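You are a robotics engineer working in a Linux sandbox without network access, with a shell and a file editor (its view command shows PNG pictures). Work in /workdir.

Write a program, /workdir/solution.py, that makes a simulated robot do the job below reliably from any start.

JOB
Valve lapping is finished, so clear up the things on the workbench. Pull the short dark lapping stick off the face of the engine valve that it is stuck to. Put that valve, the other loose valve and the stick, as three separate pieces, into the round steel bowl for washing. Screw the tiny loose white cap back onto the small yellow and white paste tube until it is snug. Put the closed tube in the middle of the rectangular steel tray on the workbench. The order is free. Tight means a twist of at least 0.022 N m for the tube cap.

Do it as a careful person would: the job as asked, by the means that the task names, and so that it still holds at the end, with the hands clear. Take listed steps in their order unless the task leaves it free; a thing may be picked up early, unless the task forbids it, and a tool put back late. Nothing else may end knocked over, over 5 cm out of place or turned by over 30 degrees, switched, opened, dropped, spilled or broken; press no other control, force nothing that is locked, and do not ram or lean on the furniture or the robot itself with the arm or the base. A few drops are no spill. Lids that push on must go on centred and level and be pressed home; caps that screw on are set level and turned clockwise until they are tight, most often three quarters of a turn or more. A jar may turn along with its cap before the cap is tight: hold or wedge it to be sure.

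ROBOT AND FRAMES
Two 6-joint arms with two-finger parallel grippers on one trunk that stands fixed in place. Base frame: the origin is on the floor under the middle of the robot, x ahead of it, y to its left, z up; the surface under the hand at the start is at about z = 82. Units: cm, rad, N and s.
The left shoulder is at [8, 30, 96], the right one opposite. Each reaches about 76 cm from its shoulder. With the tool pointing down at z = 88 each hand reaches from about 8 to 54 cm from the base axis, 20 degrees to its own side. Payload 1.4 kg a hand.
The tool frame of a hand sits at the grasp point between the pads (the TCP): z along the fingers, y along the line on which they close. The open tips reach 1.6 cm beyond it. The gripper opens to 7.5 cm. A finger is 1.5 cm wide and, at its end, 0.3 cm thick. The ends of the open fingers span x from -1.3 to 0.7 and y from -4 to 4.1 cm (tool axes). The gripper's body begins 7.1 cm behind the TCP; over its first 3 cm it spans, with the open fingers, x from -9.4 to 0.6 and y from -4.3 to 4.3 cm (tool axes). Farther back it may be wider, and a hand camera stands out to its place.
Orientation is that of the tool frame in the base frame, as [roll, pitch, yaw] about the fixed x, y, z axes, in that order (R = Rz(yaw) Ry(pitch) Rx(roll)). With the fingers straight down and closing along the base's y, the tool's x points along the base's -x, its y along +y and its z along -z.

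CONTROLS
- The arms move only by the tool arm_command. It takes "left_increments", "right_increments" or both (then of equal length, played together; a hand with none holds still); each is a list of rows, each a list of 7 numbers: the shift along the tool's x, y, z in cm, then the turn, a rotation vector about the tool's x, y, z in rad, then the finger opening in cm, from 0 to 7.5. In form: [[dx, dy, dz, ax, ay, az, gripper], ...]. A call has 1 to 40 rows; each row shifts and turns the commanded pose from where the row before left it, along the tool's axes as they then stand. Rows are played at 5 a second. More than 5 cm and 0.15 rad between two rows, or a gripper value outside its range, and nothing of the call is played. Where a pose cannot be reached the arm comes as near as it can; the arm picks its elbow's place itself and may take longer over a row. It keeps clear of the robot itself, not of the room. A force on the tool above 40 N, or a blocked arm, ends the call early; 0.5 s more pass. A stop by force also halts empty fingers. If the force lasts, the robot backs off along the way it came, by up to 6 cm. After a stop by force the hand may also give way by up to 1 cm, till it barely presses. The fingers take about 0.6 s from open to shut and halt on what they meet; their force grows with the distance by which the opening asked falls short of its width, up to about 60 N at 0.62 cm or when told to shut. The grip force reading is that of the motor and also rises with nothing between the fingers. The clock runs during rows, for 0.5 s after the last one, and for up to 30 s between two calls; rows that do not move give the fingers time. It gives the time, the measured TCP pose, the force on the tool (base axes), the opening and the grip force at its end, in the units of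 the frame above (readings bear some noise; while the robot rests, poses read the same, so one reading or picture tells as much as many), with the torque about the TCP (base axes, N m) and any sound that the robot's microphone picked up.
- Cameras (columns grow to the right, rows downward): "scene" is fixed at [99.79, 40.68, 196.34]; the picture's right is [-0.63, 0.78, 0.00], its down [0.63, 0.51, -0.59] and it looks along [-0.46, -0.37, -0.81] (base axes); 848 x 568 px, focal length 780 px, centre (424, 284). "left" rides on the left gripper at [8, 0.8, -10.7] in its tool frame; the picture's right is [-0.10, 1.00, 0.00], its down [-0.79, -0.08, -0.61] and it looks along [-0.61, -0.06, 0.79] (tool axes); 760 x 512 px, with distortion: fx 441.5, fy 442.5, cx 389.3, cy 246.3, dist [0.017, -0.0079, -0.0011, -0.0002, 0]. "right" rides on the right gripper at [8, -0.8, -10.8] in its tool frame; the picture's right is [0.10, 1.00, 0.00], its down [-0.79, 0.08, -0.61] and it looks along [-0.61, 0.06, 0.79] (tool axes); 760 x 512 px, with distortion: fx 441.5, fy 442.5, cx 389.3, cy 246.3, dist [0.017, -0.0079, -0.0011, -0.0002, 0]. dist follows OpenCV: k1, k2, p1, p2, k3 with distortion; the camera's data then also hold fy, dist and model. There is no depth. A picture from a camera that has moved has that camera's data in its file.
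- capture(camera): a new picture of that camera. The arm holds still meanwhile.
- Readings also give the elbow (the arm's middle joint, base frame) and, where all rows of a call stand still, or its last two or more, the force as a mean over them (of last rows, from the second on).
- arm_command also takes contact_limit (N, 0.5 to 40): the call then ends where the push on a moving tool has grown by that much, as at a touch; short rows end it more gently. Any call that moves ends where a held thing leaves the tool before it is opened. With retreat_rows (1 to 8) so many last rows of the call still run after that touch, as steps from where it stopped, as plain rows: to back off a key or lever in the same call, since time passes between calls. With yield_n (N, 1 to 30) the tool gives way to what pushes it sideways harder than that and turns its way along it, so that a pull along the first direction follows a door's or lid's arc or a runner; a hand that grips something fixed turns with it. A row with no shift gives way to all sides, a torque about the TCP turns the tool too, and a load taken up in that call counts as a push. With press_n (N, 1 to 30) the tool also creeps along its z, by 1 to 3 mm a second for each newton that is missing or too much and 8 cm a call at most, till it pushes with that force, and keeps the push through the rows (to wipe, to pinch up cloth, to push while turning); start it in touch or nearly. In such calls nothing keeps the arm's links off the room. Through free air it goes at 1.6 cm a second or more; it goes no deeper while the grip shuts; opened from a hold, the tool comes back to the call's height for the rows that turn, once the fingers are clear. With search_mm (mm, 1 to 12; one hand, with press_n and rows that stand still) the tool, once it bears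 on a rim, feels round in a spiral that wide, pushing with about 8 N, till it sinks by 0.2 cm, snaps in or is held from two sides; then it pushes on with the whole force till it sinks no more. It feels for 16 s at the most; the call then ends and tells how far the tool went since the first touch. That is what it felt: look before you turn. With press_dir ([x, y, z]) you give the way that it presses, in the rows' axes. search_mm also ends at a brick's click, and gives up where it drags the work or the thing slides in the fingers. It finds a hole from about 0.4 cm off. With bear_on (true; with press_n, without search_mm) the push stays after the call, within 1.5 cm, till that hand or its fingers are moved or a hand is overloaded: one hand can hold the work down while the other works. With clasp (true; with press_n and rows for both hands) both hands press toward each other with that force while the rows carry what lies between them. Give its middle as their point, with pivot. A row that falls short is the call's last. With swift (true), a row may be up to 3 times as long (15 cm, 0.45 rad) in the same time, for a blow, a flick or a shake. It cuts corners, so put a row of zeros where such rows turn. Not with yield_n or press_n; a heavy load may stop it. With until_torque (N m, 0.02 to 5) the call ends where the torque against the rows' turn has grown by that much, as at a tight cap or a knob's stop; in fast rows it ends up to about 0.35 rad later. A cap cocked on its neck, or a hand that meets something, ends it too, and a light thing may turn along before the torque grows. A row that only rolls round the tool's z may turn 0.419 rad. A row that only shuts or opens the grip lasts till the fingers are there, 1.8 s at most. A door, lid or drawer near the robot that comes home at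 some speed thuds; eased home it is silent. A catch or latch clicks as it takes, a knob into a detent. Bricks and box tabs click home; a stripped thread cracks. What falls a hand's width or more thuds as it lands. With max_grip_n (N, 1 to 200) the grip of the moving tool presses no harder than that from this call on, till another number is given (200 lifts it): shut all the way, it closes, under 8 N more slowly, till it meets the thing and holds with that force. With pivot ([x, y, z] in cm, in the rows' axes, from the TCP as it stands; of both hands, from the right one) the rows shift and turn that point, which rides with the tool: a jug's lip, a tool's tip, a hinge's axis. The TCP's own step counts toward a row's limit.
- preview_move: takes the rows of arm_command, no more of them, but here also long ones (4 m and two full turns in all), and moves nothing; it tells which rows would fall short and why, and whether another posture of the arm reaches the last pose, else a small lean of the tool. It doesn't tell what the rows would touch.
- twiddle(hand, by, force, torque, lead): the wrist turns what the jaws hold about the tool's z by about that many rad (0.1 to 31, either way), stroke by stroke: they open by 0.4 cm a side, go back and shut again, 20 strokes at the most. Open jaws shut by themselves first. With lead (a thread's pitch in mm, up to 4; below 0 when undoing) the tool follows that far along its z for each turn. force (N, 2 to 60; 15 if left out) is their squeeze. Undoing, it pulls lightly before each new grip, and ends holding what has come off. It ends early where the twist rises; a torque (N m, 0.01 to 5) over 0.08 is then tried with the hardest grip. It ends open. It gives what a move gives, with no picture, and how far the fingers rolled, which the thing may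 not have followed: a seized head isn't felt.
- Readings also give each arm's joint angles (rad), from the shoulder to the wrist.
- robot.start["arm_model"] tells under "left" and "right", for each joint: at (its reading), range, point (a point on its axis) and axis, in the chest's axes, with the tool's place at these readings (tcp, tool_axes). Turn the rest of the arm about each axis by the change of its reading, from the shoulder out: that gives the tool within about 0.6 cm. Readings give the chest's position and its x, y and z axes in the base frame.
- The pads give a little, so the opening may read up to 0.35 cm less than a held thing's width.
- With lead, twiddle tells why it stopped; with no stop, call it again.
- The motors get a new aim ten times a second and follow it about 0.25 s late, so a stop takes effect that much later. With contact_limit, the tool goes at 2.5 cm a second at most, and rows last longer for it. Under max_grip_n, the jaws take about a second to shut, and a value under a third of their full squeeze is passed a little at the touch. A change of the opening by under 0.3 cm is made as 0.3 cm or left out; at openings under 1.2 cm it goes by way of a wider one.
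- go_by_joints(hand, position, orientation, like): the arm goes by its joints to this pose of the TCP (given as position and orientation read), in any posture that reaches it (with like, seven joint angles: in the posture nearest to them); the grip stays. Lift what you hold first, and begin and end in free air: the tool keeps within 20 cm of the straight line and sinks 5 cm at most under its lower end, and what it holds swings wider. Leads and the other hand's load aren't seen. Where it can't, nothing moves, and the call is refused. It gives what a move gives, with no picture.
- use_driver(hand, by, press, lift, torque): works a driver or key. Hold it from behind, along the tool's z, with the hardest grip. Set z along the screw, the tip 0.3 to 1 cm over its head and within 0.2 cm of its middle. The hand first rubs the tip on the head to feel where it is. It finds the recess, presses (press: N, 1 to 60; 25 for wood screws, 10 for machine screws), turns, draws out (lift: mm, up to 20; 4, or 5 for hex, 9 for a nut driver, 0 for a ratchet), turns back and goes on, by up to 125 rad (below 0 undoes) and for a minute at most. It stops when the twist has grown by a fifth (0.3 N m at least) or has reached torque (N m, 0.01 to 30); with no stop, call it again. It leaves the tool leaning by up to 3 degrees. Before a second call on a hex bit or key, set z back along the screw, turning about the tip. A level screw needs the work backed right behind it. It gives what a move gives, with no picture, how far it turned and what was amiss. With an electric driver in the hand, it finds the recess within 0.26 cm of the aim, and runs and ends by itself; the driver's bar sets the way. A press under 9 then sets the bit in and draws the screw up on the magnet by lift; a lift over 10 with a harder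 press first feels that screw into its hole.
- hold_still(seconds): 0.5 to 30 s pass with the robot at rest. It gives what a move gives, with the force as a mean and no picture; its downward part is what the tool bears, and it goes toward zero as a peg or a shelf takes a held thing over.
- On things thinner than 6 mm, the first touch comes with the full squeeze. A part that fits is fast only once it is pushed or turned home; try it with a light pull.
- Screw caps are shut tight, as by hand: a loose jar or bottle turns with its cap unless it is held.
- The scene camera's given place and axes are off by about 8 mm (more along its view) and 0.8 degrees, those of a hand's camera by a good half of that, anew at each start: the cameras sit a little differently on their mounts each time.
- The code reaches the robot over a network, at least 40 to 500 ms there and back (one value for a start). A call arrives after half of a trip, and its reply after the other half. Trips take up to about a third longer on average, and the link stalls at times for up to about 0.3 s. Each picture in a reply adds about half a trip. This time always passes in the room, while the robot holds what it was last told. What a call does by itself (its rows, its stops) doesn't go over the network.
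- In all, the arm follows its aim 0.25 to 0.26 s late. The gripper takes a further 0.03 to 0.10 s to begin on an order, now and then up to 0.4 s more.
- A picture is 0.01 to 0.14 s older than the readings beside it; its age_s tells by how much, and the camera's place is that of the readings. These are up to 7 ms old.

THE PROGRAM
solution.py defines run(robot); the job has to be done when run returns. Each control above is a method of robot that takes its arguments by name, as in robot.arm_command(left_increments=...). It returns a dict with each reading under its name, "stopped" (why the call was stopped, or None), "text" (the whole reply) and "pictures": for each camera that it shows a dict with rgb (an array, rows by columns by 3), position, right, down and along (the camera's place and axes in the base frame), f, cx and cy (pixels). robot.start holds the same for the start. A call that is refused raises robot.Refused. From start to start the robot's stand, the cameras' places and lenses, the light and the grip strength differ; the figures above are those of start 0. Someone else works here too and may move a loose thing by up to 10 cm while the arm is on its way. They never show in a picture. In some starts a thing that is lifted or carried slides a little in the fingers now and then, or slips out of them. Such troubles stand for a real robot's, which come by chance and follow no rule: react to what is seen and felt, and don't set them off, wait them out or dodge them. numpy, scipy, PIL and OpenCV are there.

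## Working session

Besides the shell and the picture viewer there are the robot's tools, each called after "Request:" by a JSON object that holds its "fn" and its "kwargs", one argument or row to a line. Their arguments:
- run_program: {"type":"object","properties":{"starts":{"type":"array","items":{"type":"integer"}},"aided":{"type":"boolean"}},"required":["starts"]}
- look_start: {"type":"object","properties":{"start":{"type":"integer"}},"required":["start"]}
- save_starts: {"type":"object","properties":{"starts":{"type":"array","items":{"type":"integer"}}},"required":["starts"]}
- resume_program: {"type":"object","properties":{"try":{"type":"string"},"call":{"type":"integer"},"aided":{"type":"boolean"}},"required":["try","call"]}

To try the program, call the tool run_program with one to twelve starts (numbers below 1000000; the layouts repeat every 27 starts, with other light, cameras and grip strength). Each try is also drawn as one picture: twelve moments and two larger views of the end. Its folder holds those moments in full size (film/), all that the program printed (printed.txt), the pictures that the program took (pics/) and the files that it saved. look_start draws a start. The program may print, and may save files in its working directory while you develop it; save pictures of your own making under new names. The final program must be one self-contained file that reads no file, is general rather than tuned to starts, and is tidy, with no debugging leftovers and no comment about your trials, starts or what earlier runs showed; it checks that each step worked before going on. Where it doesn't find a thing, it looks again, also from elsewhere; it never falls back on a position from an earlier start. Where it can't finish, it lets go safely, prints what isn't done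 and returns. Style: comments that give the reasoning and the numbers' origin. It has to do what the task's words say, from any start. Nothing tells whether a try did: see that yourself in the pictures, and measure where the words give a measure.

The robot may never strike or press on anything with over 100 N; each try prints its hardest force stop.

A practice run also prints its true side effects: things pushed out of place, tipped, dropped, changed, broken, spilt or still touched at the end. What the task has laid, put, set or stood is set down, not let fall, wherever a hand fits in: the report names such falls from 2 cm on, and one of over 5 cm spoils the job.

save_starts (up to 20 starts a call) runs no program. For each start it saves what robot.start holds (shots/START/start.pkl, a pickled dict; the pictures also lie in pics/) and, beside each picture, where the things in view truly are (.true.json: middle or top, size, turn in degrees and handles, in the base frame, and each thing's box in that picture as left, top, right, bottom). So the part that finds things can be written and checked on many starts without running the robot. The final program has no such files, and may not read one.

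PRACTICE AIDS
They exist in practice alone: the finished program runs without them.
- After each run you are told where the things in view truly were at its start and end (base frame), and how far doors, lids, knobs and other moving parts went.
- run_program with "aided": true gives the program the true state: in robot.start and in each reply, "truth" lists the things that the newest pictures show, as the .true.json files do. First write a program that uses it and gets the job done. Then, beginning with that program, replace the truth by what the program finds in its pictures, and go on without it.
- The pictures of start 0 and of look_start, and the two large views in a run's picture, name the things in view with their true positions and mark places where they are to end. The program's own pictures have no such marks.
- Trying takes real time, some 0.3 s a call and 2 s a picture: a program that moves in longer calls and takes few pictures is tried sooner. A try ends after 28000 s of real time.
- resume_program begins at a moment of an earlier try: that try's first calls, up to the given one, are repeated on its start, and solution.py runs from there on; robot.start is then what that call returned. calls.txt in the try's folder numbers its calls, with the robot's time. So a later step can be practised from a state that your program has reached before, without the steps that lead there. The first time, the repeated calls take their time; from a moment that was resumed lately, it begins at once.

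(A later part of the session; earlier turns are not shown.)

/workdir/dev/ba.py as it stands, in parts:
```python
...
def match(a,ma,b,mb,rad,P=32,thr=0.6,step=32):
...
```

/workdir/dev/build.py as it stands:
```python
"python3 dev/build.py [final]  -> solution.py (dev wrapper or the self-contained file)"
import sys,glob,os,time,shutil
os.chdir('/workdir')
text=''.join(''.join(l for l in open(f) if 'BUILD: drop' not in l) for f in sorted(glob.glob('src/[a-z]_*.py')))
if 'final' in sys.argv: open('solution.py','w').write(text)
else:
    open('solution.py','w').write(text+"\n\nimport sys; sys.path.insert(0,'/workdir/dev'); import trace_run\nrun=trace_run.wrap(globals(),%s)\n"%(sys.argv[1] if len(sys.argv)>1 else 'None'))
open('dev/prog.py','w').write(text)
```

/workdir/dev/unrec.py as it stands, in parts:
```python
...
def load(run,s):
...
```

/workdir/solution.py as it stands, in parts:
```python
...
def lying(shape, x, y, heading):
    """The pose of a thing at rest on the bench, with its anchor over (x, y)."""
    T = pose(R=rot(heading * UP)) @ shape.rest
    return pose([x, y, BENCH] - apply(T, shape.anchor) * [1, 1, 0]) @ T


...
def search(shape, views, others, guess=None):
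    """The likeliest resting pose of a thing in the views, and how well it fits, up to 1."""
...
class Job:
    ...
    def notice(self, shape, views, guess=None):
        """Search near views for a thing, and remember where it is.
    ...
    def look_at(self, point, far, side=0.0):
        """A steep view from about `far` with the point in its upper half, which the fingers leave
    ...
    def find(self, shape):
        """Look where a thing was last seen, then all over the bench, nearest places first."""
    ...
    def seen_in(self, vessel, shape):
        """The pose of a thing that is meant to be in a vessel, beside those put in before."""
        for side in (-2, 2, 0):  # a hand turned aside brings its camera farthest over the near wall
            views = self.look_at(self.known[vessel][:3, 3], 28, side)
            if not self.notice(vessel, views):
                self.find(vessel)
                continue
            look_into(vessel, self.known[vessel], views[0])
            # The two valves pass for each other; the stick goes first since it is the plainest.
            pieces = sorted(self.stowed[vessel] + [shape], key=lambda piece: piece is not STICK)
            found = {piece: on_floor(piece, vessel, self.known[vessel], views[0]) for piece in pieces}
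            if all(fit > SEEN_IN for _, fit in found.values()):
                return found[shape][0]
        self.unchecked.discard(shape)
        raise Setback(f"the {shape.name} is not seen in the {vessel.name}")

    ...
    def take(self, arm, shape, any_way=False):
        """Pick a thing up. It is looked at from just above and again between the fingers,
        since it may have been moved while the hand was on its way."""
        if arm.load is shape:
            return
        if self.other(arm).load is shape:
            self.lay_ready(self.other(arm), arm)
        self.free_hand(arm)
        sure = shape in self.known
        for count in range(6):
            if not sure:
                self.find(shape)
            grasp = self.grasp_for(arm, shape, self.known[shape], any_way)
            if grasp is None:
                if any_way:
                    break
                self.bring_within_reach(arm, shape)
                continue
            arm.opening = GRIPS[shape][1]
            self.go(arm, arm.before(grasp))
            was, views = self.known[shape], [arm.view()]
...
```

Request:
{"fn": "run_program", "kwargs": {
  "starts": [171,180,181,182,183,184,185,186,187,188],
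  "aided": true
}}

```text
start 171: the program ran to its end; ended at 563 s after 214 calls; force stops 0; side effects: none; picture: runs/044_start171/film.png
truly, at the start (base frame, cm): intake valve middle [51.9, 10.4, 83.5], turned -90.0 degrees; steel wash bowl middle [63.0, 23.0, 85.0], turned -90.0 degrees; exhaust valve middle [47.9, 20.2, 82.6], turned 148.0 degrees; lapping stick middle [45.9, 13.2, 82.9], turned -90.0 degrees; valve paste tube middle [45.0, -11.1, 82.9], turned 90.0 degrees; small steel tray middle [61.0, -17.0, 84.0], turned -90.0 degrees; wire brush middle [42.4, -43.6, 82.8], turned -90.0 degrees; tube cap middle [45.0, 5.0, 82.4], turned -90.0 degrees; paint brush middle [65.0, -43.0, 82.7], turned -70.0 degrees; cotton rag middle [67.8, 62.6, 82.1], its own corners [[57.0, 73.3, 82.2], [57.1, 51.7, 82.2], [78.9, 51.8, 82.1], [78.5, 73.8, 82.2]], 98% lying open
truly, at the end (base frame, cm): intake valve middle [63.4, 20.7, 83.2], turned -92.0 degrees; steel wash bowl middle [63.0, 23.0, 85.0], turned -90.0 degrees; exhaust valve middle [63.9, 25.3, 83.1], turned 70.0 degrees; lapping stick middle [63.5, 22.8, 83.1], turned -88.0 degrees; valve paste tube middle [61.2, -16.5, 83.1], turned 124.0 degrees; small steel tray middle [61.0, -17.0, 84.0], turned -90.0 degrees; wire brush middle [42.4, -43.6, 82.8], turned -90.0 degrees; tube cap middle [62.4, -19.2, 83.2], turned 22.0 degrees; right workbench drawer middle [49.7, -26.8, 67.0], slid to 0.0 (shut 0.0, open 32.0); left workbench drawer middle [49.7, 31.7, 67.0], slid to 0.0 (shut 0.0, open 32.0); paint brush middle [65.0, -43.0, 82.7], turned -70.0 degrees
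truly, parts that move: left workbench drawer slides from 0 (shut) to 320 (open) mm: 0 at the start, 0 to 0 on the way, 0 at the end; right workbench drawer slides from 0 (shut) to 320 (open) mm: 0 at the start, 0 to 0 on the way, 0 at the end
The job is done.

start 180: the program ran to its end; ended at 506 s after 207 calls; force stops 0; side effects: none; picture: runs/044_start180/film.png
truly, at the start (base frame, cm): intake valve middle [46.9, 10.4, 83.5], turned -90.0 degrees; steel wash bowl middle [58.0, 23.0, 85.0], turned -90.0 degrees; exhaust valve middle [42.9, 20.2, 82.6], turned 148.0 degrees; lapping stick middle [40.9, 13.2, 82.9], turned -90.0 degrees; valve paste tube middle [40.0, -11.1, 82.9], turned 90.0 degrees; small steel tray middle [56.0, -17.0, 84.0], turned -90.0 degrees; wire brush middle [37.4, -43.6, 82.8], turned -90.0 degrees; paint brush middle [60.0, -43.0, 82.7], turned -70.0 degrees; tube cap middle [40.0, 5.0, 82.4], turned -90.0 degrees; cotton rag middle [62.8, 62.6, 82.1], its own corners [[52.0, 73.3, 82.2], [52.1, 51.7, 82.2], [73.9, 51.8, 82.1], [73.5, 73.8, 82.2]], 98% lying open
truly, at the end (base frame, cm): intake valve middle [58.0, 20.9, 83.1], turned -93.0 degrees; steel wash bowl middle [58.0, 23.0, 85.0], turned -90.0 degrees; exhaust valve middle [58.8, 25.2, 83.0], turned 49.0 degrees; lapping stick middle [58.1, 22.9, 83.2], turned -94.0 degrees; valve paste tube middle [56.7, -16.6, 83.1], turned 113.0 degrees; small steel tray middle [56.0, -17.0, 84.0], turned -90.0 degrees; wire brush middle [37.4, -43.6, 82.8], turned -90.0 degrees; tube cap middle [57.3, -19.5, 83.2], turned -29.0 degrees; right workbench drawer middle [44.7, -26.8, 67.0], slid to 0.0 (shut 0.0, open 32.0); paint brush middle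 [60.0, -43.0, 82.7], turned -70.0 degrees
truly, parts that move: left workbench drawer slides from 0 (shut) to 320 (open) mm: 0 at the start, 0 to 0 on the way, 0 at the end; right workbench drawer slides from 0 (shut) to 320 (open) mm: 0 at the start, 0 to 0 on the way, 0 at the end
The job is done.

start 181: the program ran to its end; ended at 523 s after 209 calls; force stops 0; side effects: none; picture: runs/044_start181/film.png
truly, at the start (base frame, cm): intake valve middle [51.9, 10.4, 83.5], turned -90.0 degrees; steel wash bowl middle [63.0, 23.0, 85.0], turned -90.0 degrees; exhaust valve middle [47.9, 20.2, 82.6], turned 148.0 degrees; lapping stick middle [45.9, 13.2, 82.9], turned -90.0 degrees; valve paste tube middle [45.0, -11.1, 82.9], turned 90.0 degrees; small steel tray middle [61.0, -17.0, 84.0], turned -90.0 degrees; wire brush middle [42.4, -43.6, 82.8], turned -90.0 degrees; tube cap middle [45.0, 5.0, 82.4], turned -90.0 degrees; paint brush middle [65.0, -43.0, 82.7], turned -70.0 degrees; cotton rag middle [67.8, 62.6, 82.1], its own corners [[57.0, 73.3, 82.2], [57.1, 51.7, 82.2], [78.9, 51.8, 82.1], [78.5, 73.8, 82.2]], 98% lying open
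truly, at the end (base frame, cm): intake valve middle [63.4, 20.7, 83.2], turned -88.0 degrees; steel wash bowl middle [63.0, 23.0, 85.0], turned -90.0 degrees; exhaust valve middle [63.6, 24.6, 83.1], turned -64.0 degrees; lapping stick middle [63.8, 22.8, 83.2], turned -89.0 degrees; valve paste tube middle [60.9, -16.7, 83.1], turned 123.0 degrees; small steel tray middle [61.0, -17.0, 84.0], turned -90.0 degrees; wire brush middle [42.4, -43.6, 82.8], turned -90.0 degrees; tube cap middle [62.1, -19.5, 83.2], turned -156.0 degrees; left workbench drawer middle [49.7, 31.7, 67.0], slid to 0.0 (shut 0.0, open 32.0); right workbench drawer middle [49.7, -26.8, 67.0], slid to 0.0 (shut 0.0, open 32.0); paint brush middle [65.0, -43.0, 82.7], turned -70.0 degrees
truly, parts that move: left workbench drawer slides from 0 (shut) to 320 (open) mm: 0 at the start, 0 to 0 on the way, 0 at the end; right workbench drawer slides from 0 (shut) to 320 (open) mm: 0 at the start, 0 to 0 on the way, 0 at the end
The job is done.

start 182: the program ran to its end; ended at 489 s after 206 calls; force stops 0; side effects: none; picture: runs/044_start182/film.png
truly, at the start (base frame, cm): intake valve middle [46.9, 5.4, 83.5], turned -90.0 degrees; steel wash bowl middle [58.0, 18.0, 85.0], turned -90.0 degrees; exhaust valve middle [42.9, 15.2, 82.6], turned 148.0 degrees; lapping stick middle [40.9, 8.2, 82.9], turned -90.0 degrees; valve paste tube middle [40.0, -16.1, 82.9], turned 90.0 degrees; small steel tray middle [56.0, -22.0, 84.0], turned -90.0 degrees; wire brush middle [37.4, -48.6, 82.8], turned -90.0 degrees; paint brush middle [60.0, -48.0, 82.7], turned -70.0 degrees; tube cap middle [40.0, 0.0, 82.4], turned -90.0 degrees; cotton rag middle [62.8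, 57.6, 82.1], its own corners [[52.0, 68.3, 82.2], [52.1, 46.7, 82.2], [73.9, 46.8, 82.1], [73.5, 68.8, 82.2]], 98% lying open
truly, at the end (base frame, cm): intake valve middle [57.9, 16.0, 83.1], turned -95.0 degrees; steel wash bowl middle [58.0, 18.0, 85.0], turned -90.0 degrees; exhaust valve middle [58.1, 20.1, 83.1], turned -127.0 degrees; lapping stick middle [58.3, 18.2, 83.2], turned -98.0 degrees; valve paste tube middle [55.9, -22.7, 83.1], turned -85.0 degrees; small steel tray middle [56.0, -22.0, 84.0], turned -90.0 degrees; wire brush middle [37.4, -48.6, 82.8], turned -90.0 degrees; tube cap middle [56.2, -19.7, 83.2], turned 169.0 degrees; right workbench drawer middle [44.7, -31.8, 67.0], slid to 0.0 (shut 0.0, open 32.0); paint brush middle [60.0, -48.0, 82.7], turned -70.0 degrees
truly, parts that move: left workbench drawer slides from 0 (shut) to 320 (open) mm: 0 at the start, 0 to 0 on the way, 0 at the end; right workbench drawer slides from 0 (shut) to 320 (open) mm: 0 at the start, 0 to 0 on the way, 0 at the end
The job is done.

start 183: the program ran to its end; ended at 518 s after 212 calls; force stops 0; side effects: none; picture: runs/044_start183/film.png
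truly, at the start (base frame, cm): intake valve middle [51.9, 5.4, 83.5], turned -90.0 degrees; steel wash bowl middle [63.0, 18.0, 85.0], turned -90.0 degrees; exhaust valve middle [47.9, 15.2, 82.6], turned 148.0 degrees; lapping stick middle [45.9, 8.2, 82.9], turned -90.0 degrees; valve paste tube middle [45.0, -16.1, 82.9], turned 90.0 degrees; small steel tray middle [61.0, -22.0, 84.0], turned -90.0 degrees; wire brush middle [42.4, -48.6, 82.8], turned -90.0 degrees; tube cap middle [45.0, 0.0, 82.4], turned -90.0 degrees; paint brush middle [65.0, -48.0, 82.7], turned -70.0 degrees; cotton rag middle [67.8, 57.6, 82.1], its own corners [[57.0, 68.3, 82.2], [57.1, 46.7, 82.2], [78.9, 46.8, 82.1], [78.5, 68.8, 82.2]], 98% lying open
truly, at the end (base frame, cm): intake valve middle [62.8, 15.7, 83.1], turned -98.0 degrees; steel wash bowl middle [63.0, 18.0, 85.0], turned -90.0 degrees; exhaust valve middle [63.9, 20.3, 83.0], turned 62.0 degrees; lapping stick middle [63.3, 17.9, 83.1], turned -93.0 degrees; valve paste tube middle [61.3, -21.2, 83.1], turned 101.0 degrees; small steel tray middle [61.0, -22.0, 84.0], turned -90.0 degrees; wire brush middle [42.4, -48.6, 82.8], turned -90.0 degrees; tube cap middle [61.3, -24.1, 83.2], turned 1.0 degrees; right workbench drawer middle [49.7, -31.8, 67.0], slid to 0.0 (shut 0.0, open 32.0); left workbench drawer middle [49.7, 26.7, 67.0], slid to 0.0 (shut 0.0, open 32.0); paint brush middle [65.0, -48.0, 82.7], turned -70.0 degrees
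truly, parts that move: left workbench drawer slides from 0 (shut) to 320 (open) mm: 0 at the start, 0 to 0 on the way, 0 at the end; right workbench drawer slides from 0 (shut) to 320 (open) mm: 0 at the start, 0 to 0 on the way, 0 at the end
The job is done.

start 184: the program ran to its end; ended at 491 s after 201 calls; force stops 0; side effects: none; picture: runs/044_start184/film.png
truly, at the start (base frame, cm): intake valve middle [51.9, 15.4, 83.5], turned -90.0 degrees; steel wash bowl middle [63.0, 28.0, 85.0], turned -90.0 degrees; exhaust valve middle [47.9, 25.2, 82.6], turned 148.0 degrees; lapping stick middle [45.9, 18.2, 82.9], turned -90.0 degrees; valve paste tube middle [45.0, -6.1, 82.9], turned 90.0 degrees; small steel tray middle [61.0, -12.0, 84.0], turned -90.0 degrees; wire brush middle [42.4, -38.6, 82.8], turned -90.0 degrees; tube cap middle [45.0, 10.0, 82.4], turned -90.0 degrees; paint brush middle [65.0, -38.0, 82.7], turned -70.0 degrees
truly, at the end (base frame, cm): intake valve middle [63.0, 25.8, 83.1], turned -84.0 degrees; steel wash bowl middle [63.0, 27.8, 85.0], turned -90.0 degrees; exhaust valve middle [63.3, 30.1, 83.0], turned 46.0 degrees; lapping stick middle [63.4, 27.7, 83.2], turned -90.0 degrees; valve paste tube middle [61.2, -11.4, 83.1], turned 130.0 degrees; small steel tray middle [61.0, -12.0, 84.0], turned -90.0 degrees; wire brush middle [42.4, -38.6, 82.8], turned -90.0 degrees; left workbench drawer middle [49.7, 36.7, 67.0], slid to 0.0 (shut 0.0, open 32.0); right workbench drawer middle [49.7, -21.8, 67.0], slid to 0.0 (shut 0.0, open 32.0); tube cap middle [62.7, -14.0, 83.2], turned -117.0 degrees; paint brush middle [65.0, -38.0, 82.7], turned -70.0 degrees
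truly, parts that move: left workbench drawer slides from 0 (shut) to 320 (open) mm: 0 at the start, 0 to 0 on the way, 0 at the end; right workbench drawer slides from 0 (shut) to 320 (open) mm: 0 at the start, 0 to 0 on the way, 0 at the end
The job is done.

start 185: the program ran to its end; ended at 528 s after 212 calls; force stops 0; side effects: none; picture: runs/044_start185/film.png
truly, at the start (base frame, cm): intake valve middle [46.9, 10.4, 83.5], turned -90.0 degrees; steel wash bowl middle [58.0, 23.0, 85.0], turned -90.0 degrees; exhaust valve middle [42.9, 20.2, 82.6], turned 148.0 degrees; lapping stick middle [40.9, 13.2, 82.9], turned -90.0 degrees; valve paste tube middle [40.0, -11.1, 82.9], turned 90.0 degrees; small steel tray middle [56.0, -17.0, 84.0], turned -90.0 degrees; wire brush middle [37.4, -43.6, 82.8], turned -90.0 degrees; paint brush middle [60.0, -43.0, 82.7], turned -70.0 degrees; tube cap middle [40.0, 5.0, 82.4], turned -90.0 degrees; cotton rag middle [62.8, 62.6, 82.1], its own corners [[52.0, 73.3, 82.2], [52.1, 51.7, 82.2], [73.9, 51.8, 82.1], [73.5, 73.8, 82.2]], 98% lying open
truly, at the end (base frame, cm): intake valve middle [57.8, 20.9, 83.1], turned -93.0 degrees; steel wash bowl middle [58.0, 23.0, 85.0], turned -90.0 degrees; exhaust valve middle [58.5, 25.1, 83.1], turned 67.0 degrees; lapping stick middle [58.0, 23.5, 83.1], turned -94.0 degrees; valve paste tube middle [55.9, -17.4, 83.1], turned -78.0 degrees; small steel tray middle [56.0, -17.0, 84.0], turned -90.0 degrees; wire brush middle [37.4, -43.6, 82.8], turned -90.0 degrees; tube cap middle [55.8, -14.4, 83.2], turned 146.0 degrees; paint brush middle [60.0, -43.0, 82.7], turned -70.0 degrees
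truly, parts that move: left workbench drawer slides from 0 (shut) to 320 (open) mm: 0 at the start, 0 to 0 on the way, 0 at the end; right workbench drawer slides from 0 (shut) to 320 (open) mm: 0 at the start, 0 to 0 on the way, 0 at the end
The job is done.

start 186: the program ran to its end; ended at 564 s after 216 calls; force stops 0; side effects: none; picture: runs/044_start186/film.png
truly, at the start (base frame, cm): intake valve middle [51.9, 10.4, 83.5], turned -90.0 degrees; steel wash bowl middle [63.0, 23.0, 85.0], turned -90.0 degrees; exhaust valve middle [47.9, 20.2, 82.6], turned 148.0 degrees; lapping stick middle [45.9, 13.2, 82.9], turned -90.0 degrees; valve paste tube middle [45.0, -11.1, 82.9], turned 90.0 degrees; small steel tray middle [61.0, -17.0, 84.0], turned -90.0 degrees; wire brush middle [42.4, -43.6, 82.8], turned -90.0 degrees; tube cap middle [45.0, 5.0, 82.4], turned -90.0 degrees; paint brush middle [65.0, -43.0, 82.7], turned -70.0 degrees; cotton rag middle [67.8, 62.6, 82.1], its own corners [[57.0, 73.3, 82.2], [57.1, 51.7, 82.2], [78.9, 51.8, 82.1], [78.5, 73.8, 82.2]], 98% lying open
truly, at the end (base frame, cm): intake valve middle [62.9, 20.7, 83.1], turned -68.0 degrees; steel wash bowl middle [63.0, 23.0, 85.0], turned -90.0 degrees; exhaust valve middle [63.6, 25.3, 83.0], turned -1.0 degrees; lapping stick middle [63.5, 23.2, 83.2], turned -90.0 degrees; valve paste tube middle [61.0, -17.2, 83.1], turned 109.0 degrees; small steel tray middle [60.9, -17.0, 84.0], turned -90.0 degrees; wire brush middle [42.4, -43.6, 82.8], turned -90.0 degrees; tube cap middle [61.5, -20.1, 83.2], turned 7.0 degrees; left workbench drawer middle [49.7, 31.7, 67.0], slid to 0.0 (shut 0.0, open 32.0); right workbench drawer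 middle [49.7, -26.8, 67.0], slid to 0.0 (shut 0.0, open 32.0); paint brush middle [65.0, -43.0, 82.7], turned -70.0 degrees
truly, parts that move: left workbench drawer slides from 0 (shut) to 320 (open) mm: 0 at the start, 0 to 0 on the way, 0 at the end; right workbench drawer slides from 0 (shut) to 320 (open) mm: 0 at the start, 0 to 0 on the way, 0 at the end
Setback: the left arm stopped (stopped in row 10 (left hand): the held thing left the tool; the commanded pose is now the measured one).
The job is done.

start 187: the program ran to its end; ended at 522 s after 213 calls; force stops 0; side effects: none; picture: runs/044_start187/film.png
truly, at the start (base frame, cm): intake valve middle [51.9, 5.4, 83.5], turned -90.0 degrees; steel wash bowl middle [63.0, 18.0, 85.0], turned -90.0 degrees; exhaust valve middle [47.9, 15.2, 82.6], turned 148.0 degrees; lapping stick middle [45.9, 8.2, 82.9], turned -90.0 degrees; valve paste tube middle [45.0, -16.1, 82.9], turned 90.0 degrees; small steel tray middle [61.0, -22.0, 84.0], turned -90.0 degrees; wire brush middle [42.4, -48.6, 82.8], turned -90.0 degrees; tube cap middle [45.0, 0.0, 82.4], turned -90.0 degrees; paint brush middle [65.0, -48.0, 82.7], turned -70.0 degrees; cotton rag middle [67.8, 57.6, 82.1], its own corners [[57.0, 68.3, 82.2], [57.1, 46.7, 82.2], [78.9, 46.8, 82.1], [78.5, 68.8, 82.2]], 98% lying open
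truly, at the end (base frame, cm): intake valve middle [62.6, 15.9, 83.1], turned -88.0 degrees; steel wash bowl middle [62.9, 17.7, 85.0], turned -89.0 degrees; exhaust valve middle [63.6, 19.9, 83.1], turned 40.0 degrees; lapping stick middle [63.5, 18.0, 83.1], turned -107.0 degrees; valve paste tube middle [62.1, -22.5, 83.1], turned -77.0 degrees; small steel tray middle [61.0, -22.0, 84.0], turned -90.0 degrees; wire brush middle [42.4, -48.6, 82.8], turned -90.0 degrees; tube cap middle [61.9, -19.5, 83.2], turned -177.0 degrees; right workbench drawer middle [49.7, -31.8, 67.0], slid to 0.0 (shut 0.0, open 32.0); left workbench drawer middle [49.7, 26.7, 67.0], slid to 0.0 (shut 0.0, open 32.0); paint brush middle [65.0, -48.0, 82.7], turned -70.0 degrees
truly, parts that move: left workbench drawer slides from 0 (shut) to 320 (open) mm: 0 at the start, 0 to 0 on the way, 0 at the end; right workbench drawer slides from 0 (shut) to 320 (open) mm: 0 at the start, 0 to 0 on the way, 0 at the end
The job is done.

start 188: the program ran to its end; ended at 519 s after 205 calls; force stops 0; side effects: none; picture: runs/044_start188/film.png
truly, at the start (base frame, cm): intake valve middle [51.9, 15.4, 83.5], turned -90.0 degrees; steel wash bowl middle [63.0, 28.0, 85.0], turned -90.0 degrees; exhaust valve middle [47.9, 25.2, 82.6], turned 148.0 degrees; lapping stick middle [45.9, 18.2, 82.9], turned -90.0 degrees; valve paste tube middle [45.0, -6.1, 82.9], turned 90.0 degrees; small steel tray middle [61.0, -12.0, 84.0], turned -90.0 degrees; wire brush middle [42.4, -38.6, 82.8], turned -90.0 degrees; tube cap middle [45.0, 10.0, 82.4], turned -90.0 degrees; paint brush middle [65.0, -38.0, 82.7], turned -70.0 degrees
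truly, at the end (base frame, cm): intake valve middle [63.5, 26.0, 83.2], turned -83.0 degrees; steel wash bowl middle [63.0, 28.0, 85.0], turned -90.0 degrees; exhaust valve middle [63.5, 30.0, 83.1], turned 16.0 degrees; lapping stick middle [63.6, 28.0, 83.2], turned -83.0 degrees; valve paste tube middle [62.1, -12.1, 83.1], turned 26.0 degrees; small steel tray middle [61.0, -12.0, 84.0], turned -90.0 degrees; wire brush middle [42.4, -38.6, 82.8], turned -90.0 degrees; tube cap middle [59.2, -12.9, 83.2], turned 116.0 degrees; left workbench drawer middle [49.7, 36.7, 67.0], slid to 0.0 (shut 0.0, open 32.0); right workbench drawer middle [49.7, -21.8, 67.0], slid to 0.0 (shut 0.0, open 32.0); paint brush middle [65.0, -38.0, 82.7], turned -70.0 degrees
truly, parts that move: left workbench drawer slides from 0 (shut) to 320 (open) mm: 0 at the start, 0 to 0 on the way, 0 at the end; right workbench drawer slides from 0 (shut) to 320 (open) mm: 0 at the start, 0 to 0 on the way, 0 at the end
The job is done.
```

```bash
cd /workdir; cat > dev/t75.py <<'E'
"calls at which a vessel moved"
import sys,glob,gc,pickle,re,numpy as np
for d in sorted(sum((glob.glob(f'/workdir/runs/{p}*') for p in sys.argv[1:]),[])):
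    st,c=pickle.load(open(d+'/rec.pkl','rb')); last={}; L=[l for l in open(d+'/log.txt') if re.match(r' *\d+ +\d+s',l)]
    for i,(n,k,r) in enumerate(c):
        for t in r.get('truth',[]):
            if 'bowl' in t['name'] or 'tray' in t['name']:
                p=np.array(t['centre'])
                if t['name'] in last and np.abs(p-last[t['name']]).max()>.05:
                    side='left' if 'bowl' in t['name'] else 'right'
                    print(d.split('/')[-1],i+1,t['name'][-4:],(p-last[t['name']]).round(1),r.get(side+'_position'),r.get(side+'_width'),'|',[l for l in L if int(l.split()[0])<=i][-1].strip()[:90])
                last[t['name']]=p
    del c; gc.collect()
E
timeout 400 python3 dev/t75.py 043 044; grep -n -B14 -A12 "SETBACK" runs/044_start186/log.txt | cut -c1-200
```

```text
044_start184 38 bowl [ 0.  -0.2  0. ] [61.99, 30.01, 85.06] 1.58 | 36   112s    settle left [61.33 29.93 85.82] miss [-0.08 -0.02  0.06] [0.1 0.3 0.2] q [ 0.
044_start186 211 tray [-0.1  0.   0. ] [61.0, -18.73, 84.57] 3.78 | 209   534s    settle right [ 60.66 -18.61  86.13] miss [-0.12  0.01 -0.25] [ 0.2  0.2 -0.2
044_start187 37 bowl [-0.1  0.1  0. ] [62.5, 19.87, 85.11] 0.36 | 36   114s    settle left [61.11 21.61 85.81] miss [ 0.18 -0.01  0.17] [-0.  -0.2  0. ] q [
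044_start187 38 bowl [ 0.  -0.4  0. ] [62.61, 19.88, 85.27] 1.56 | 36   114s    settle left [61.11 21.61 85.81] miss [ 0.18 -0.01  0.17] [-0.  -0.2  0. ] q [
64- 85   229s    on_floor stick [ 0.48 -0.03  1.23 -0.14] 0.55 [0]
65- 85   229s    on_floor loose valve [ 0.63  2.36  1.14 -0.21] 0.58 [0]
66- 85   229s    (negative test)
67- 85   229s    on_floor freed valve [ 0.11  1.51  1.22 -0.21] 0.24 [0]
68- 85   229s stow left freed valve bowl -2.20
69- 85   229s take left freed valve
70- 87   244s    search freed valve [39.82 -0.34 -0.3 ] 0.89 [0]
71- 88   249s    settle left [37.88  0.25 86.27] miss [-0.1  -0.08  0.07] [-0.3  0.   0.1] q [0.77 0.55 1.56 0.66 1.71 0.43] [1]
72- 90   251s outlined freed valve (.)
73- 91   253s    fingers left w 0.36 [1]
74- 91   253s    holds freed valve [ 2.59  0.   -0.2 ] [-0.88  0.    0.48] tip z 82.20
75- 92   255s put_into left bowl -2.20
76- 93   258s    STOP stopped in row 10 (left hand): the held thing left the tool; the commanded pose is now the measured one
77- 93   258s    ! heard thud
78: 93   258s   SETBACK in put_into the left arm stopped (stopped in row 10 (left hand): the held thing left the tool; the commanded pose is now the measured one)
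79- 93   258s recover 
80- 93   258s stow left freed valve bowl -2.20
81- 93   258s take left freed valve
82- 95   260s    search freed valve [50.81  4.78 -2.98] 0.79 [0]
83- 97   265s    search freed valve [51.01  4.78 -2.95] 0.89 [0]
84- 98   270s    settle left [52.71  5.1  86.27] miss [-0.1  -0.19 -0.08] [-0.3 -0.  -0.5] q [0.51 1.02 0.75 1.05 1.78 0.64] [1]
85-100   272s outlined freed valve (.)
86-101   274s    fingers left w 0.36 [1]
87-101   274s    holds freed valve [-1.77  0.    1.42] [ 0.98 -0.01 -0.21] tip z 82.19
88-102   276s put_into left bowl -2.20
89-104   280s    search bowl [62.4  23.16  0.  ] 0.87 [0]
90-104   280s set_down left T[63.16 21.28 85.39] x[-0.87 -0.07 -0.48] 9.85
```

```bash
cd /workdir; cat > dev/t76.py <<'E'
"things that moved before any hand was near them"
import sys,glob,gc,pickle,re,numpy as np
n0=0
for d in sorted(sum((glob.glob(f'/workdir/runs/{p}_*') for p in sys.argv[1:]),[])):
    try: st,c=pickle.load(open(d+'/rec.pkl','rb'))
    except Exception: continue
    first={t['name']:np.array(t['centre']) for t in st.get('truth',[]) if 'centre' in t}; n0+=1; near=set()
    for i,(n,k,r) in enumerate(c):
        for t in r.get('truth',[]):
            nm=t['name']
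            if nm in first and nm not in near:
                p=np.array(t['centre'])
                if np.linalg.norm(p-first[nm])>1.5: print(d.split('/')[-1],i+1,nm,first[nm],p); near.add(nm)
                if any(np.linalg.norm(np.array(r.get(s+'_position',[0,0,0]))-p)<3.5 for s in('left','right')): near|={nm}|({'intake valve'} if 'stick' in nm else set())
    del c; gc.collect()
print(n0)
E
timeout 550 python3 dev/t76.py 021 022 024 029 031 032 039 040 043 044
```

```text
021_start2 116 valve paste tube [45.  -6.1 82.9] [39.9 -3.8 82.9]
021_start3 238 valve paste tube [ 40.  -11.1  82.9] [44.7 -3.5 82.9]
022_start4 115 valve paste tube [ 45.  -11.1  82.9] [48.9 -5.6 82.9]
024_start14 53 valve paste tube [ 45.  -11.1  82.9] [ 52.5 -10.1  82.9]
029_start30 110 valve paste tube [ 40.  -11.1  82.9] [33.7 -8.7 82.9]
031_start112 111 valve paste tube [ 45.  -11.1  82.9] [ 39.  -15.7  82.9]
031_start113 107 valve paste tube [ 40.  -16.1  82.9] [44.7 -7.7 82.9]
043_start168 111 valve paste tube [ 45.  -16.1  82.9] [ 41.6 -21.4  82.9]
83
```

```bash
cd /workdir; cat src/a_core.py
```

```text
"""Clear the workbench after valve lapping.

The fingers and hand cameras lie several degrees from where they are read, and the cap has to
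meet its nozzle within 2 mm and 3 degrees. So both arms are first calibrated on the grain of the
bench top; from then on all poses are true ones. Things are found by fitting their shapes to the
hand pictures, and are looked at again just before they are touched.

The left hand alone reaches the bowl and the right hand alone the tray. Both together pull the
stick off its valve and screw the cap on. Each step checks its result and raises a Setback if it
fails; it is then tried anew from the state that is seen and felt.

Units are cm, rad and N. Poses are 4 x 4 matrices in the base frame.
"""
import itertools

import cv2
import numpy as np
from scipy.optimize import least_squares
from scipy.spatial.transform import Rotation

BENCH = 82.0  # given height of the bench top; the calibration makes it exact by definition
UP = np.array([0.0, 0.0, 1.0])


# ---------------------------------------------------------------- geometry (cm, rad)

def rot(vector):
    return cv2.Rodrigues(np.asarray(vector, float))[0]


def turn_of(R):
    return Rotation.from_matrix(R[:3, :3]).as_rotvec()


def pose(place=(0, 0, 0), R=np.eye(3)):
    T = np.eye(4)
    T[:3, :3], T[:3, 3] = R, place
    return T


def step(x):
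    """The pose reached by the shift x[:3] and the turn x[3:]."""
    return pose(x[:3], rot(x[3:6]))


def inv(T):
    return pose(-T[:3, :3].T @ T[:3, 3], T[:3, :3].T)


def apply(T, points):
    return np.asarray(points, float) @ T[:3, :3].T + T[:3, 3]


def unit(v):
    return v / np.linalg.norm(v, axis=-1, keepdims=True)


def axes(*columns):
    """The rotation nearest to three rounded axes."""
    return Rotation.from_matrix(np.array(columns).T).as_matrix()


def read_tool(reply, side):
    return pose(reply[side + "_position"],
                Rotation.from_euler("xyz", reply[side + "_orientation"]).as_matrix())


def read_camera(picture):
    return pose(picture["position"], axes(picture["right"], picture["down"], picture["along"]))


# ---------------------------------------------------------------- the arms' kinematics

JOINTS = [0, 1, 3, 4, 5, 6]  # the third of the seven listed joints has no range
ELBOW = 2  # its place among these six


class Kinematics:
    """One arm's model, and what has to be added to its readings to get the true poses."""

    # Spread expected of: joint zeros, shift and tilt of the arm's foot, shift and turn of
    # the camera against where the fingers' outline puts it.
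    SPREAD = np.repeat([0.04, 0.04, 0.5, 0.015, 0.25, 0.01], 3)

    def __init__(self, start, side):
        model = start["arm_model"][side]
        chest = pose(start["chest position"], axes(*start["chest axes"]))
        self.side = side
        self.mirror = 1 if side == "left" else -1
        self.at = np.array(model["at"])[JOINTS]
        self.low, self.high = np.array(model["range"])[JOINTS].T
        self.points = apply(chest, np.array(model["point"])[JOINTS])
        self.axes = unit(np.array(model["axis"])[JOINTS]) @ chest[:3, :3].T
        self.tool_at = chest @ pose(model["tcp"], axes(*model["tool_axes"]))
        self.given_mount = inv(read_tool(start, side)) @ read_camera(start["pictures"][side])
        self.mount = self.given_mount  # the camera as seen from the fingers
        self.errors = np.zeros(18)

    def forward(self, q, with_jacobian=False):
        T, points, directions = np.eye(4), [], []
        for point, axis, angle in zip(self.points, self.axes, q - self.at):
            points.append(apply(T, point))
            directions.append(T[:3, :3] @ axis)
            R = rot(axis * angle)
            T = T @ pose(point - R @ point, R)
        T = T @ self.tool_at
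        if not with_jacobian:
            return T
        return T, np.c_[np.cross(directions, T[:3, 3] - np.array(points)), directions].T

    def inverse(self, goal, q, margin=0.0):
        """Joint angles near q at which the tool reads `goal`, or None."""
        weight = np.repeat([1.0, 15.0], 3)  # a radian counts as the hand's length
        for _ in range(30):
            T, jacobian = self.forward(q, True)
            miss = np.r_[goal[:3, 3] - T[:3, 3], turn_of(goal @ inv(T))] * weight
            if np.linalg.norm(miss) < 0.005:
                return q
            jacobian = jacobian * weight[:, None]
            change = np.linalg.solve(jacobian.T @ jacobian + 0.3 * np.eye(6), jacobian.T @ miss)
            change *= min(1.0, 0.5 / np.abs(change).max())
            q = np.clip(q + change, self.low + margin, self.high - margin)
        return None

    def correction(self, q, errors):
        """(before, after) such that the true camera is before @ read tool @ after."""
        foot = pose(self.points[0])
        before = (foot @ step(errors[6:12]) @ inv(foot)
                  @ self.forward(q + errors[:6]) @ inv(self.forward(q)))
        return before, self.mount @ step(errors[12:])

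    def true_tool(self, q, read=None):
        before, after = self.correction(q, self.errors)
        return before @ (self.forward(q) if read is None else read) @ after @ inv(self.mount)

    def true_inverse(self, goal, q, margin=0.0):
        """Joint readings at which the fingers truly are at `goal`, or None."""
        foot = pose(self.points[0])
        aim = (foot @ inv(step(self.errors[6:12])) @ inv(foot) @ goal
               @ self.mount @ inv(step(self.errors[12:])) @ inv(self.mount))
        q = self.inverse(aim, q + self.errors[:6], margin)
        return None if q is None else q - self.errors[:6]


# ---------------------------------------------------------------- pictures

# Corners of a finger, measured in hand pictures: (x, y beyond its pad, z) in the tool frame.
FINGER_FRONT = np.array([[0.587, -0.039, 1.552], [0.613, 0.213, 1.656], [0.594, 0.321, 1.359],
                         [0.587, 0.695, -0.757], [0.597, 0.827, -1.272], [0.602, 2.168, -4.533]])
FINGER_BACK = np.array([[-0.673, -0.025, 1.516], [-3.629, 0.073, -2.087]])
FINGER_PLATE = np.array([[0.606, -3.1, -6.243], [0.588, -1.137, -6.23]])  # on one finger only


def on_finger(corners, opening, sign):
    return (np.asarray(corners) + [0, opening / 2, 0]) * [1, sign, 1]


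def sample(image, uv):
    """The image's values at the pixels uv (any shape; remap wants rows under 32768 long)."""
    count = uv[..., 0].size
    rows = np.zeros((count // 1024 + 1, 1024, 2), np.float32)
    rows.reshape(-1, 2)[:count] = uv.reshape(-1, 2)
    values = cv2.remap(image, rows, None, cv2.INTER_LINEAR, borderMode=cv2.BORDER_REPLICATE)
    return values.reshape(-1, *image.shape[2:])[:count].reshape(uv.shape[:-1] + image.shape[2:])


def in_parts(function, rows, count):
    """function(rows), worked out a few rows at a time to spare memory."""
    return np.concatenate([function(rows[start:start + count]) for start in range(0, len(rows), count)])


def blur(image, sigma):
    return cv2.GaussianBlur(image, (0, 0), sigma)


class View:
    """A hand picture with the pose that it was taken from."""

    def __init__(self, picture, arm, q, opening):
        self.arm, self.opening = arm, opening
        self.read = read_camera(picture) @ inv(arm.given_mount)
        exact = arm.inverse(self.read, q)  # the picture's pose is newer than the last readings
        self.q = q if exact is None else exact
        self.focal = np.array([picture["f"], picture.get("fy", picture["f"])])
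        self.centre = np.array([picture["cx"], picture["cy"]])
        self.dist = np.array(picture.get("dist", np.zeros(5)), float)
        self.size = np.array(picture["rgb"].shape[1::-1])
        # Logarithms turn exposure, colour cast and shade into offsets. Red over blue tells
        # wood from all that is grey; green over blue tells the tube's yellow.
        log = np.log(blur(picture["rgb"].astype(np.float32), 0.8) + 10)
        warmth, green = (blur(log[..., k] - log[..., 2], 0.8) for k in (0, 1))
        self.layers = np.dstack([warmth, log.mean(axis=2), green, np.zeros_like(green)])
        self.edges = edge_map(self.layers[..., :2] * np.float32([2, 1]))
        self.locate()

    def locate(self):
        """Take over the arm's present calibration. The last layer marks what the hand leaves free."""
        self.tool = self.arm.true_tool(self.q, self.read)
        self.camera = self.tool @ self.arm.mount
        self.layers[2:-2, 2:-2, 3] = self.unblocked()[2:-2, 2:-2]

    def project(self, points, camera=None):
        X = apply(inv(self.camera if camera is None else camera), points)
        x, y = np.moveaxis(X[..., :2] / np.maximum(X[..., 2:], 0.1), -1, 0)
        k1, k2, p1, p2, _ = self.dist
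        r2 = np.minimum(x * x + y * y, 3.0)
        radial = 1 + k1 * r2 + k2 * r2 * r2
        return np.stack([x * radial + 2 * p1 * x * y + p2 * (r2 + 2 * x * x),
                         y * radial + 2 * p2 * x * y + p1 * (r2 + 2 * y * y)],
                        axis=-1) * self.focal + self.centre

    def within(self, uv, border=2):
        return ((uv > border) & (uv < self.size - 1 - border)).all(axis=-1)

    def sharpness(self, points):
        """How much this view's word on the points is worth: more from near and from above."""
        way = self.camera[:3, 3] - points
        return np.maximum(way[..., 2], 0) ** 2 / (way ** 2).sum(axis=-1) ** 2 * 400

    def unblocked(self):
        """1 where the picture shows something other than its own hand."""
        free = np.ones(self.size[::-1], np.uint8)
        root = [[0.6, 2.3, -6.3], [0.6, 0, -6.3]]
        faces = [np.r_[FINGER_FRONT, root], np.r_[FINGER_FRONT[:1], FINGER_BACK, root[1:]],
                 [root[1], FINGER_BACK[1], [-8, 0, -6.3]]]
        shapes = [on_finger(face, self.opening, sign) for face in faces for sign in (1, -1)]
        shapes.append([[0.7, -5, -6.1], [0.7, 5, -6.1], [0.7, 5, -11], [0.7, -5, -11]])
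        for shape in shapes:
            cv2.fillPoly(free, [self.project(shape, self.arm.mount).round().astype(np.int32)], 0)
        return cv2.erode(free, np.ones((5, 5), np.uint8))


def edge_map(layers):
    """Each pixel's gradient as a tensor (xx, xy, yy), with strong edges toned down."""
    gx, gy = (cv2.Sobel(layers, -1, *order) / 8 for order in ((1, 0), (0, 1)))
    products = np.dstack([(gx * gx).sum(2), (gx * gy).sum(2), (gy * gy).sum(2)])
    return products / (np.sqrt(products[..., :1] + products[..., 2:]) + 0.01)


def edge_strength(edges, uv, n):
    """How strong an edge runs through the pixels uv, across the normals n."""
    t = sample(edges, uv)
    return np.maximum(t[..., 0] * n[..., 0] ** 2 + 2 * t[..., 1] * n[..., 0] * n[..., 1]
                      + t[..., 2] * n[..., 1] ** 2, 0)


def segment(a, b, count):
    """Outline points along a line, each paired with a point a little further on."""
    t = (np.arange(count)[:, None, None] + np.array([[0.5], [0.6]])) / count
    return np.asarray(a) + np.subtract(b, a) * t


def with_normals(uv):
    """Pixels of an outline's points and the normals there, from its projected point pairs."""
    along = unit(uv[..., 1, :] - uv[..., 0, :] + 1e-9)
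    return uv[..., 0, :], along[..., ::-1] * [-1, 1]


def snap_outline(outline, edge_maps, x, spread, reaches):
    """Move the unknowns x until an outline lies on the pictures' edges.

    outline(x) gives the projected point pairs for each edge map; x is expected within
    `spread` of zero. Returns x and, for each map, which points found their edge."""
    for reach in reaches:
        offsets, marks = np.arange(-reach, reach + 0.1, 0.5), []
        for edges, pairs in zip(edge_maps, outline(x)):
            uv, n = with_normals(pairs)
            profile = edge_strength(edges, uv[:, None] + n[:, None] * offsets[:, None], n[:, None])
            k = np.clip((profile * np.exp(-0.3 * (offsets / reach) ** 2)).argmax(axis=1), 1, len(offsets) - 2)
            a, b, c = (profile[np.arange(len(k)), k + i] for i in (-1, 0, 1))
            shift = offsets[k] + 0.5 * np.clip((a - c) / (2 * np.minimum(a - 2 * b + c, -1e-9)), -1, 1)
            marks.append((uv + n * shift[:, None], n, np.clip(b / 0.04, 0, 1)))

        def misses(x):
            return [((pairs[:, 0] - uv) * n).sum(axis=1) for pairs, (uv, n, _) in zip(outline(x), marks)]

        def cost(x):  # a point that is far off is on some other edge, and counts little
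            soft = [np.arctan(m * 3 / reach) * reach / 3 * mark[2] for m, mark in zip(misses(x), marks)]
            return np.concatenate(soft + [0.7 * x / spread])

        x = least_squares(cost, x, x_scale=spread, max_nfev=12).x
    return x, [(np.abs(m) < 1) & (mark[2] > 0.3) for m, mark in zip(misses(x), marks)]


# ---------------------------------------------------------------- calibration

def calibrate_mount(arm, views):
    """Find the camera's true place on the hand from the outline of the open fingers.

    The fingers stand still in the views while the room behind them changes, so their
    edges are the ones that survive averaging. Returns the share of the outline that fits."""
    edges, view = sum(view.edges for view in views) / len(views), views[0]
    front, back = FINGER_FRONT, FINGER_BACK
    lines = [(front[0], front[1], 4), (front[2], front[3], 12), (front[4], front[5], 12),
             (back[0], back[1], 14), (front[0], back[0], 5)]
    points = np.vstack([on_finger(segment(*line), view.opening, sign) for sign in (1, -1) for line in lines]
                       + [on_finger(segment(*FINGER_PLATE, 10), view.opening, arm.mirror)])
    # The camera may sit a centimetre off: try all shifts first, then fit shift and turn.
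    lateral, axial = np.arange(-1.4, 1.41, 0.08), np.arange(-1.8, 1.81, 0.2)
    shifts = np.array(list(itertools.product(lateral, lateral, axial)))
    soft, normals = blur(edges, 2), with_normals(view.project(points, arm.given_mount))[1]

    def strength(shifts):
        uv = view.project(points[:, 0] - (shifts @ arm.given_mount[:3, :3].T)[:, None], arm.given_mount)
        return np.sqrt(edge_strength(soft, uv, normals)).mean(axis=1)

    x = np.r_[shifts[in_parts(strength, shifts, 500).argmax()], 0, 0, 0]
    x, fits = snap_outline(lambda x: [view.project(points, arm.given_mount @ step(x))], [edges],
                           x, np.repeat([1.0, 0.008], 3), (6, 4, 2, 2))
    arm.mount = arm.given_mount @ step(x)
    return fits[0].mean()


def bench_grid(x_range, y_range, pitch, z=BENCH):
    x, y = np.meshgrid(np.arange(*x_range, pitch), np.arange(*y_range, pitch), indexing="ij")
    return np.dstack([x, y, np.full_like(x, z)])


def wood_marks(view):
    """Knots and stains of the bench top in a view: their rays (camera frame) and descriptors."""
    pitch, corner = 0.11, np.array([20, -45])
    grid = bench_grid((corner[0], 72), (corner[1], 45), pitch)
    uv = in_parts(lambda rows: view.project(rows).astype(np.float32), grid, 50)
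    near = in_parts(lambda rows: np.linalg.norm(rows - view.camera[:3, 3], axis=2) < 48, grid, 50)
    seen = view.within(uv) & near & (sample(view.unblocked(), uv) > 0)
    warmth = sample(blur(view.layers[..., 0], 2), uv)
    wood = (seen & (warmth > np.percentile(warmth[seen], 70) - 0.2)).astype(np.uint8)
    wood = cv2.erode(cv2.morphologyEx(wood, cv2.MORPH_CLOSE, np.ones((5, 5))), np.ones((5, 5))) * seen
    wood, light = wood.astype(np.float32), sample(view.layers[..., 1], uv)
    grain = (light - blur(light * wood, 9) / (blur(wood, 9) + 1e-4)) * wood
    grain = (128 + 127 * np.tanh(blur(grain, 0.7) / 0.12)).astype(np.uint8)
    sift = cv2.SIFT_create(1200, contrastThreshold=0.02, edgeThreshold=8)
    found = sift.detect(grain, cv2.erode(wood, np.ones((7, 7))).astype(np.uint8))
    upright = {k.pt: cv2.KeyPoint(*k.pt, k.size, 0, k.response, k.octave) for k in found}
    found, descriptors = sift.compute(grain, list(upright.values()))
    places = np.array([[*(corner + pitch * (np.array(k.pt[::-1]) - 0.25)), BENCH] for k in found])
    return apply(inv(view.camera), places.reshape(-1, 3)), descriptors


def hit_bench(cameras, rays):
    """Where rays (camera frame) meet the bench top: x, y and the distance from the camera."""
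    directions = np.einsum("...ij,...j->...i", cameras[..., :3, :3], unit(rays))
    reach = (BENCH - cameras[..., 2:3, 3]) / directions[..., 2:]
    return np.concatenate([cameras[..., :2, 3] + directions[..., :2] * reach, reach], axis=-1)


def calibrate_arms(arms, views):
    """Fit both arms' errors so that marks seen in two views meet on the bench top.

    Returns how many pairs of marks agree to a pixel."""
    marks = [wood_marks(view) for view in views]
    places = [hit_bench(view.camera, rays)[:, :2] for view, (rays, _) in zip(views, marks)]
    pairs = []
    for i, j in itertools.combinations(range(len(views)), 2):
        if min(len(places[i]), len(places[j])) < 10:
            continue
        near = np.linalg.norm(places[i][:, None] - places[j], axis=2) < 9  # 2 x 6 degrees at 40 cm
        ranked = cv2.BFMatcher().knnMatch(marks[i][1], marks[j][1], 2, mask=near.astype(np.uint8))
        match = np.array([(m[0].queryIdx, m[0].trainIdx) for m in ranked
                          if len(m) == 2 and m[0].distance < 0.75 * m[1].distance])
        if len(match) < 10:
            continue
        _, agree = cv2.estimateAffine2D(places[i][match[:, 0]], places[j][match[:, 1]],
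                                        ransacReprojThreshold=0.4)
        if agree is not None and agree.sum() >= 8:
            pairs += [(i, j, marks[i][0][a], marks[j][0][b]) for a, b in match[agree.ravel() > 0][:60]]
    if len(pairs) < 50:
        return 0
    first, second, rays1, rays2 = map(np.array, zip(*pairs))
    # Unknowns: 18 errors an arm, and for each view the joints' play of about 0.8 mm and 0.15 degrees.
    spread = np.r_[np.tile(Kinematics.SPREAD, 2), np.tile(np.repeat([0.08, 0.0026], 3), len(views))]
    own = [np.r_[18 * arms.index(view.arm) + np.arange(18), 36 + 6 * i + np.arange(6)]
           for i, view in enumerate(views)]

    def camera(view, x):
        before, after = view.arm.correction(view.q, x[:18])
        return before @ view.read @ step(x[18:]) @ after

    def apart(one, two):  # as an angle, in half pixels: a gap in cm would reward a shrunken room
        return (one - two)[..., :2] / (0.0012 * np.hypot(one[..., 2:], two[..., 2:]))

    x = np.r_[arms[0].errors, arms[1].errors, np.zeros(6 * len(views))]
    for tolerance in (30, 15, 8, 4, 2, 1.5, 1.5):  # Gauss-Newton, ever less patient with outliers
        nudges = np.r_[np.zeros((1, 24)), 1e-5 * np.eye(24)]
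        cameras = np.array([[camera(view, x[k] + n) for n in nudges] for view, k in zip(views, own)])
        one, two = hit_bench(cameras[first], rays1[:, None]), hit_bench(cameras[second], rays2[:, None])
        gap, jacobian = apart(one[:, 0], two[:, 0]), np.zeros((len(pairs), 2, len(x)))
        for index, nudged in ((first, apart(one[:, 1:], two[:, :1])), (second, apart(one[:, :1], two[:, 1:]))):
            jacobian[np.arange(len(pairs))[:, None], :, np.array(own)[index]] += (nudged - gap[:, None]) / 1e-5
        weight = np.repeat(1 / (1 + (gap ** 2).sum(axis=1) / tolerance ** 2), 2)
        A = jacobian.reshape(-1, len(x))
        x = x - np.linalg.solve(A.T @ (A * weight[:, None]) + np.diag(spread ** -2.0),
                                A.T @ (gap.ravel() * weight) + x / spread ** 2)
    arms[0].errors, arms[1].errors = x[:18], x[18:36]
    for view in views:
        view.locate()
    return int((np.linalg.norm(gap, axis=1) < 2).sum())
```

```bash
cd /workdir; cat > /tmp/e4.py <<'E'
import sys; sys.path.insert(0,'/workdir/dev'); from ed import *
sub(D,'''            views = self.look_at(self.known[vessel][:3, 3], 28, side)
            if not self.notice(vessel, views):
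''','''            views = self.look_at(self.known[vessel][:3, 3], 28, side) if vessel in self.known else []
            if not (views and self.notice(vessel, views)):
''')
sub(D,'''        sure = shape in self.known
        for count in range(6):
            if not sure:
                self.find(shape)
''','''        sure = True
        for count in range(6):
            if not (sure and shape in self.known):
                self.find(shape)
''')
E
python3 /tmp/e4.py; python3 dev/build.py final; cp solution.py dev/solution_045_final.py; cp -r src dev/src_045
python3 - <<'E'
import ast,re,builtins
s=open('/workdir/solution.py').read(); t=ast.parse(s)
print(len(s.splitlines()),'lines; longest',max(map(len,s.splitlines())))
defs=[n.name for n in ast.walk(t) if isinstance(n,(ast.FunctionDef,ast.ClassDef))]
print('unused:',[d for d in defs if len(re.findall(r'\b'+d+r'\b',s))<2])
print('suspicious:',re.findall(r'.*(?:open\(|pickle|truth|/workdir|import sys|import os|\bstart \d|\brun \d|TODO).*',s))
consts=[x.id for n in t.body if isinstance(n,ast.Assign) for tg in n.targets for x in ast.walk(tg) if isinstance(x,ast.Name)]
print('unused consts:',[d for d in consts if len(re.findall(r'\b'+d+r'\b',s))<2])
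E
python3 -c "import pyflakes" 2>&1 | tail -1; python3 -c "
import importlib.util as u; s=u.spec_from_file_location('s','/workdir/solution.py'); m=u.module_from_spec(s); s.loader.exec_module(m)
import numpy as np
for sh in (m.BOWL,m.CAP,m.TUBE): print(m.search(sh,[],{}), m.search(sh,[],{},m.lying(sh,40,0,0))[1])"
```

```text
1793 lines; longest 120
unused: ['run']
suspicious: []
unused consts: []
ModuleNotFoundError: No module named 'pyflakes'
(None, 0.0) 0.0
(None, 0.0) 0.0
(None, 0.0) 0.0
```

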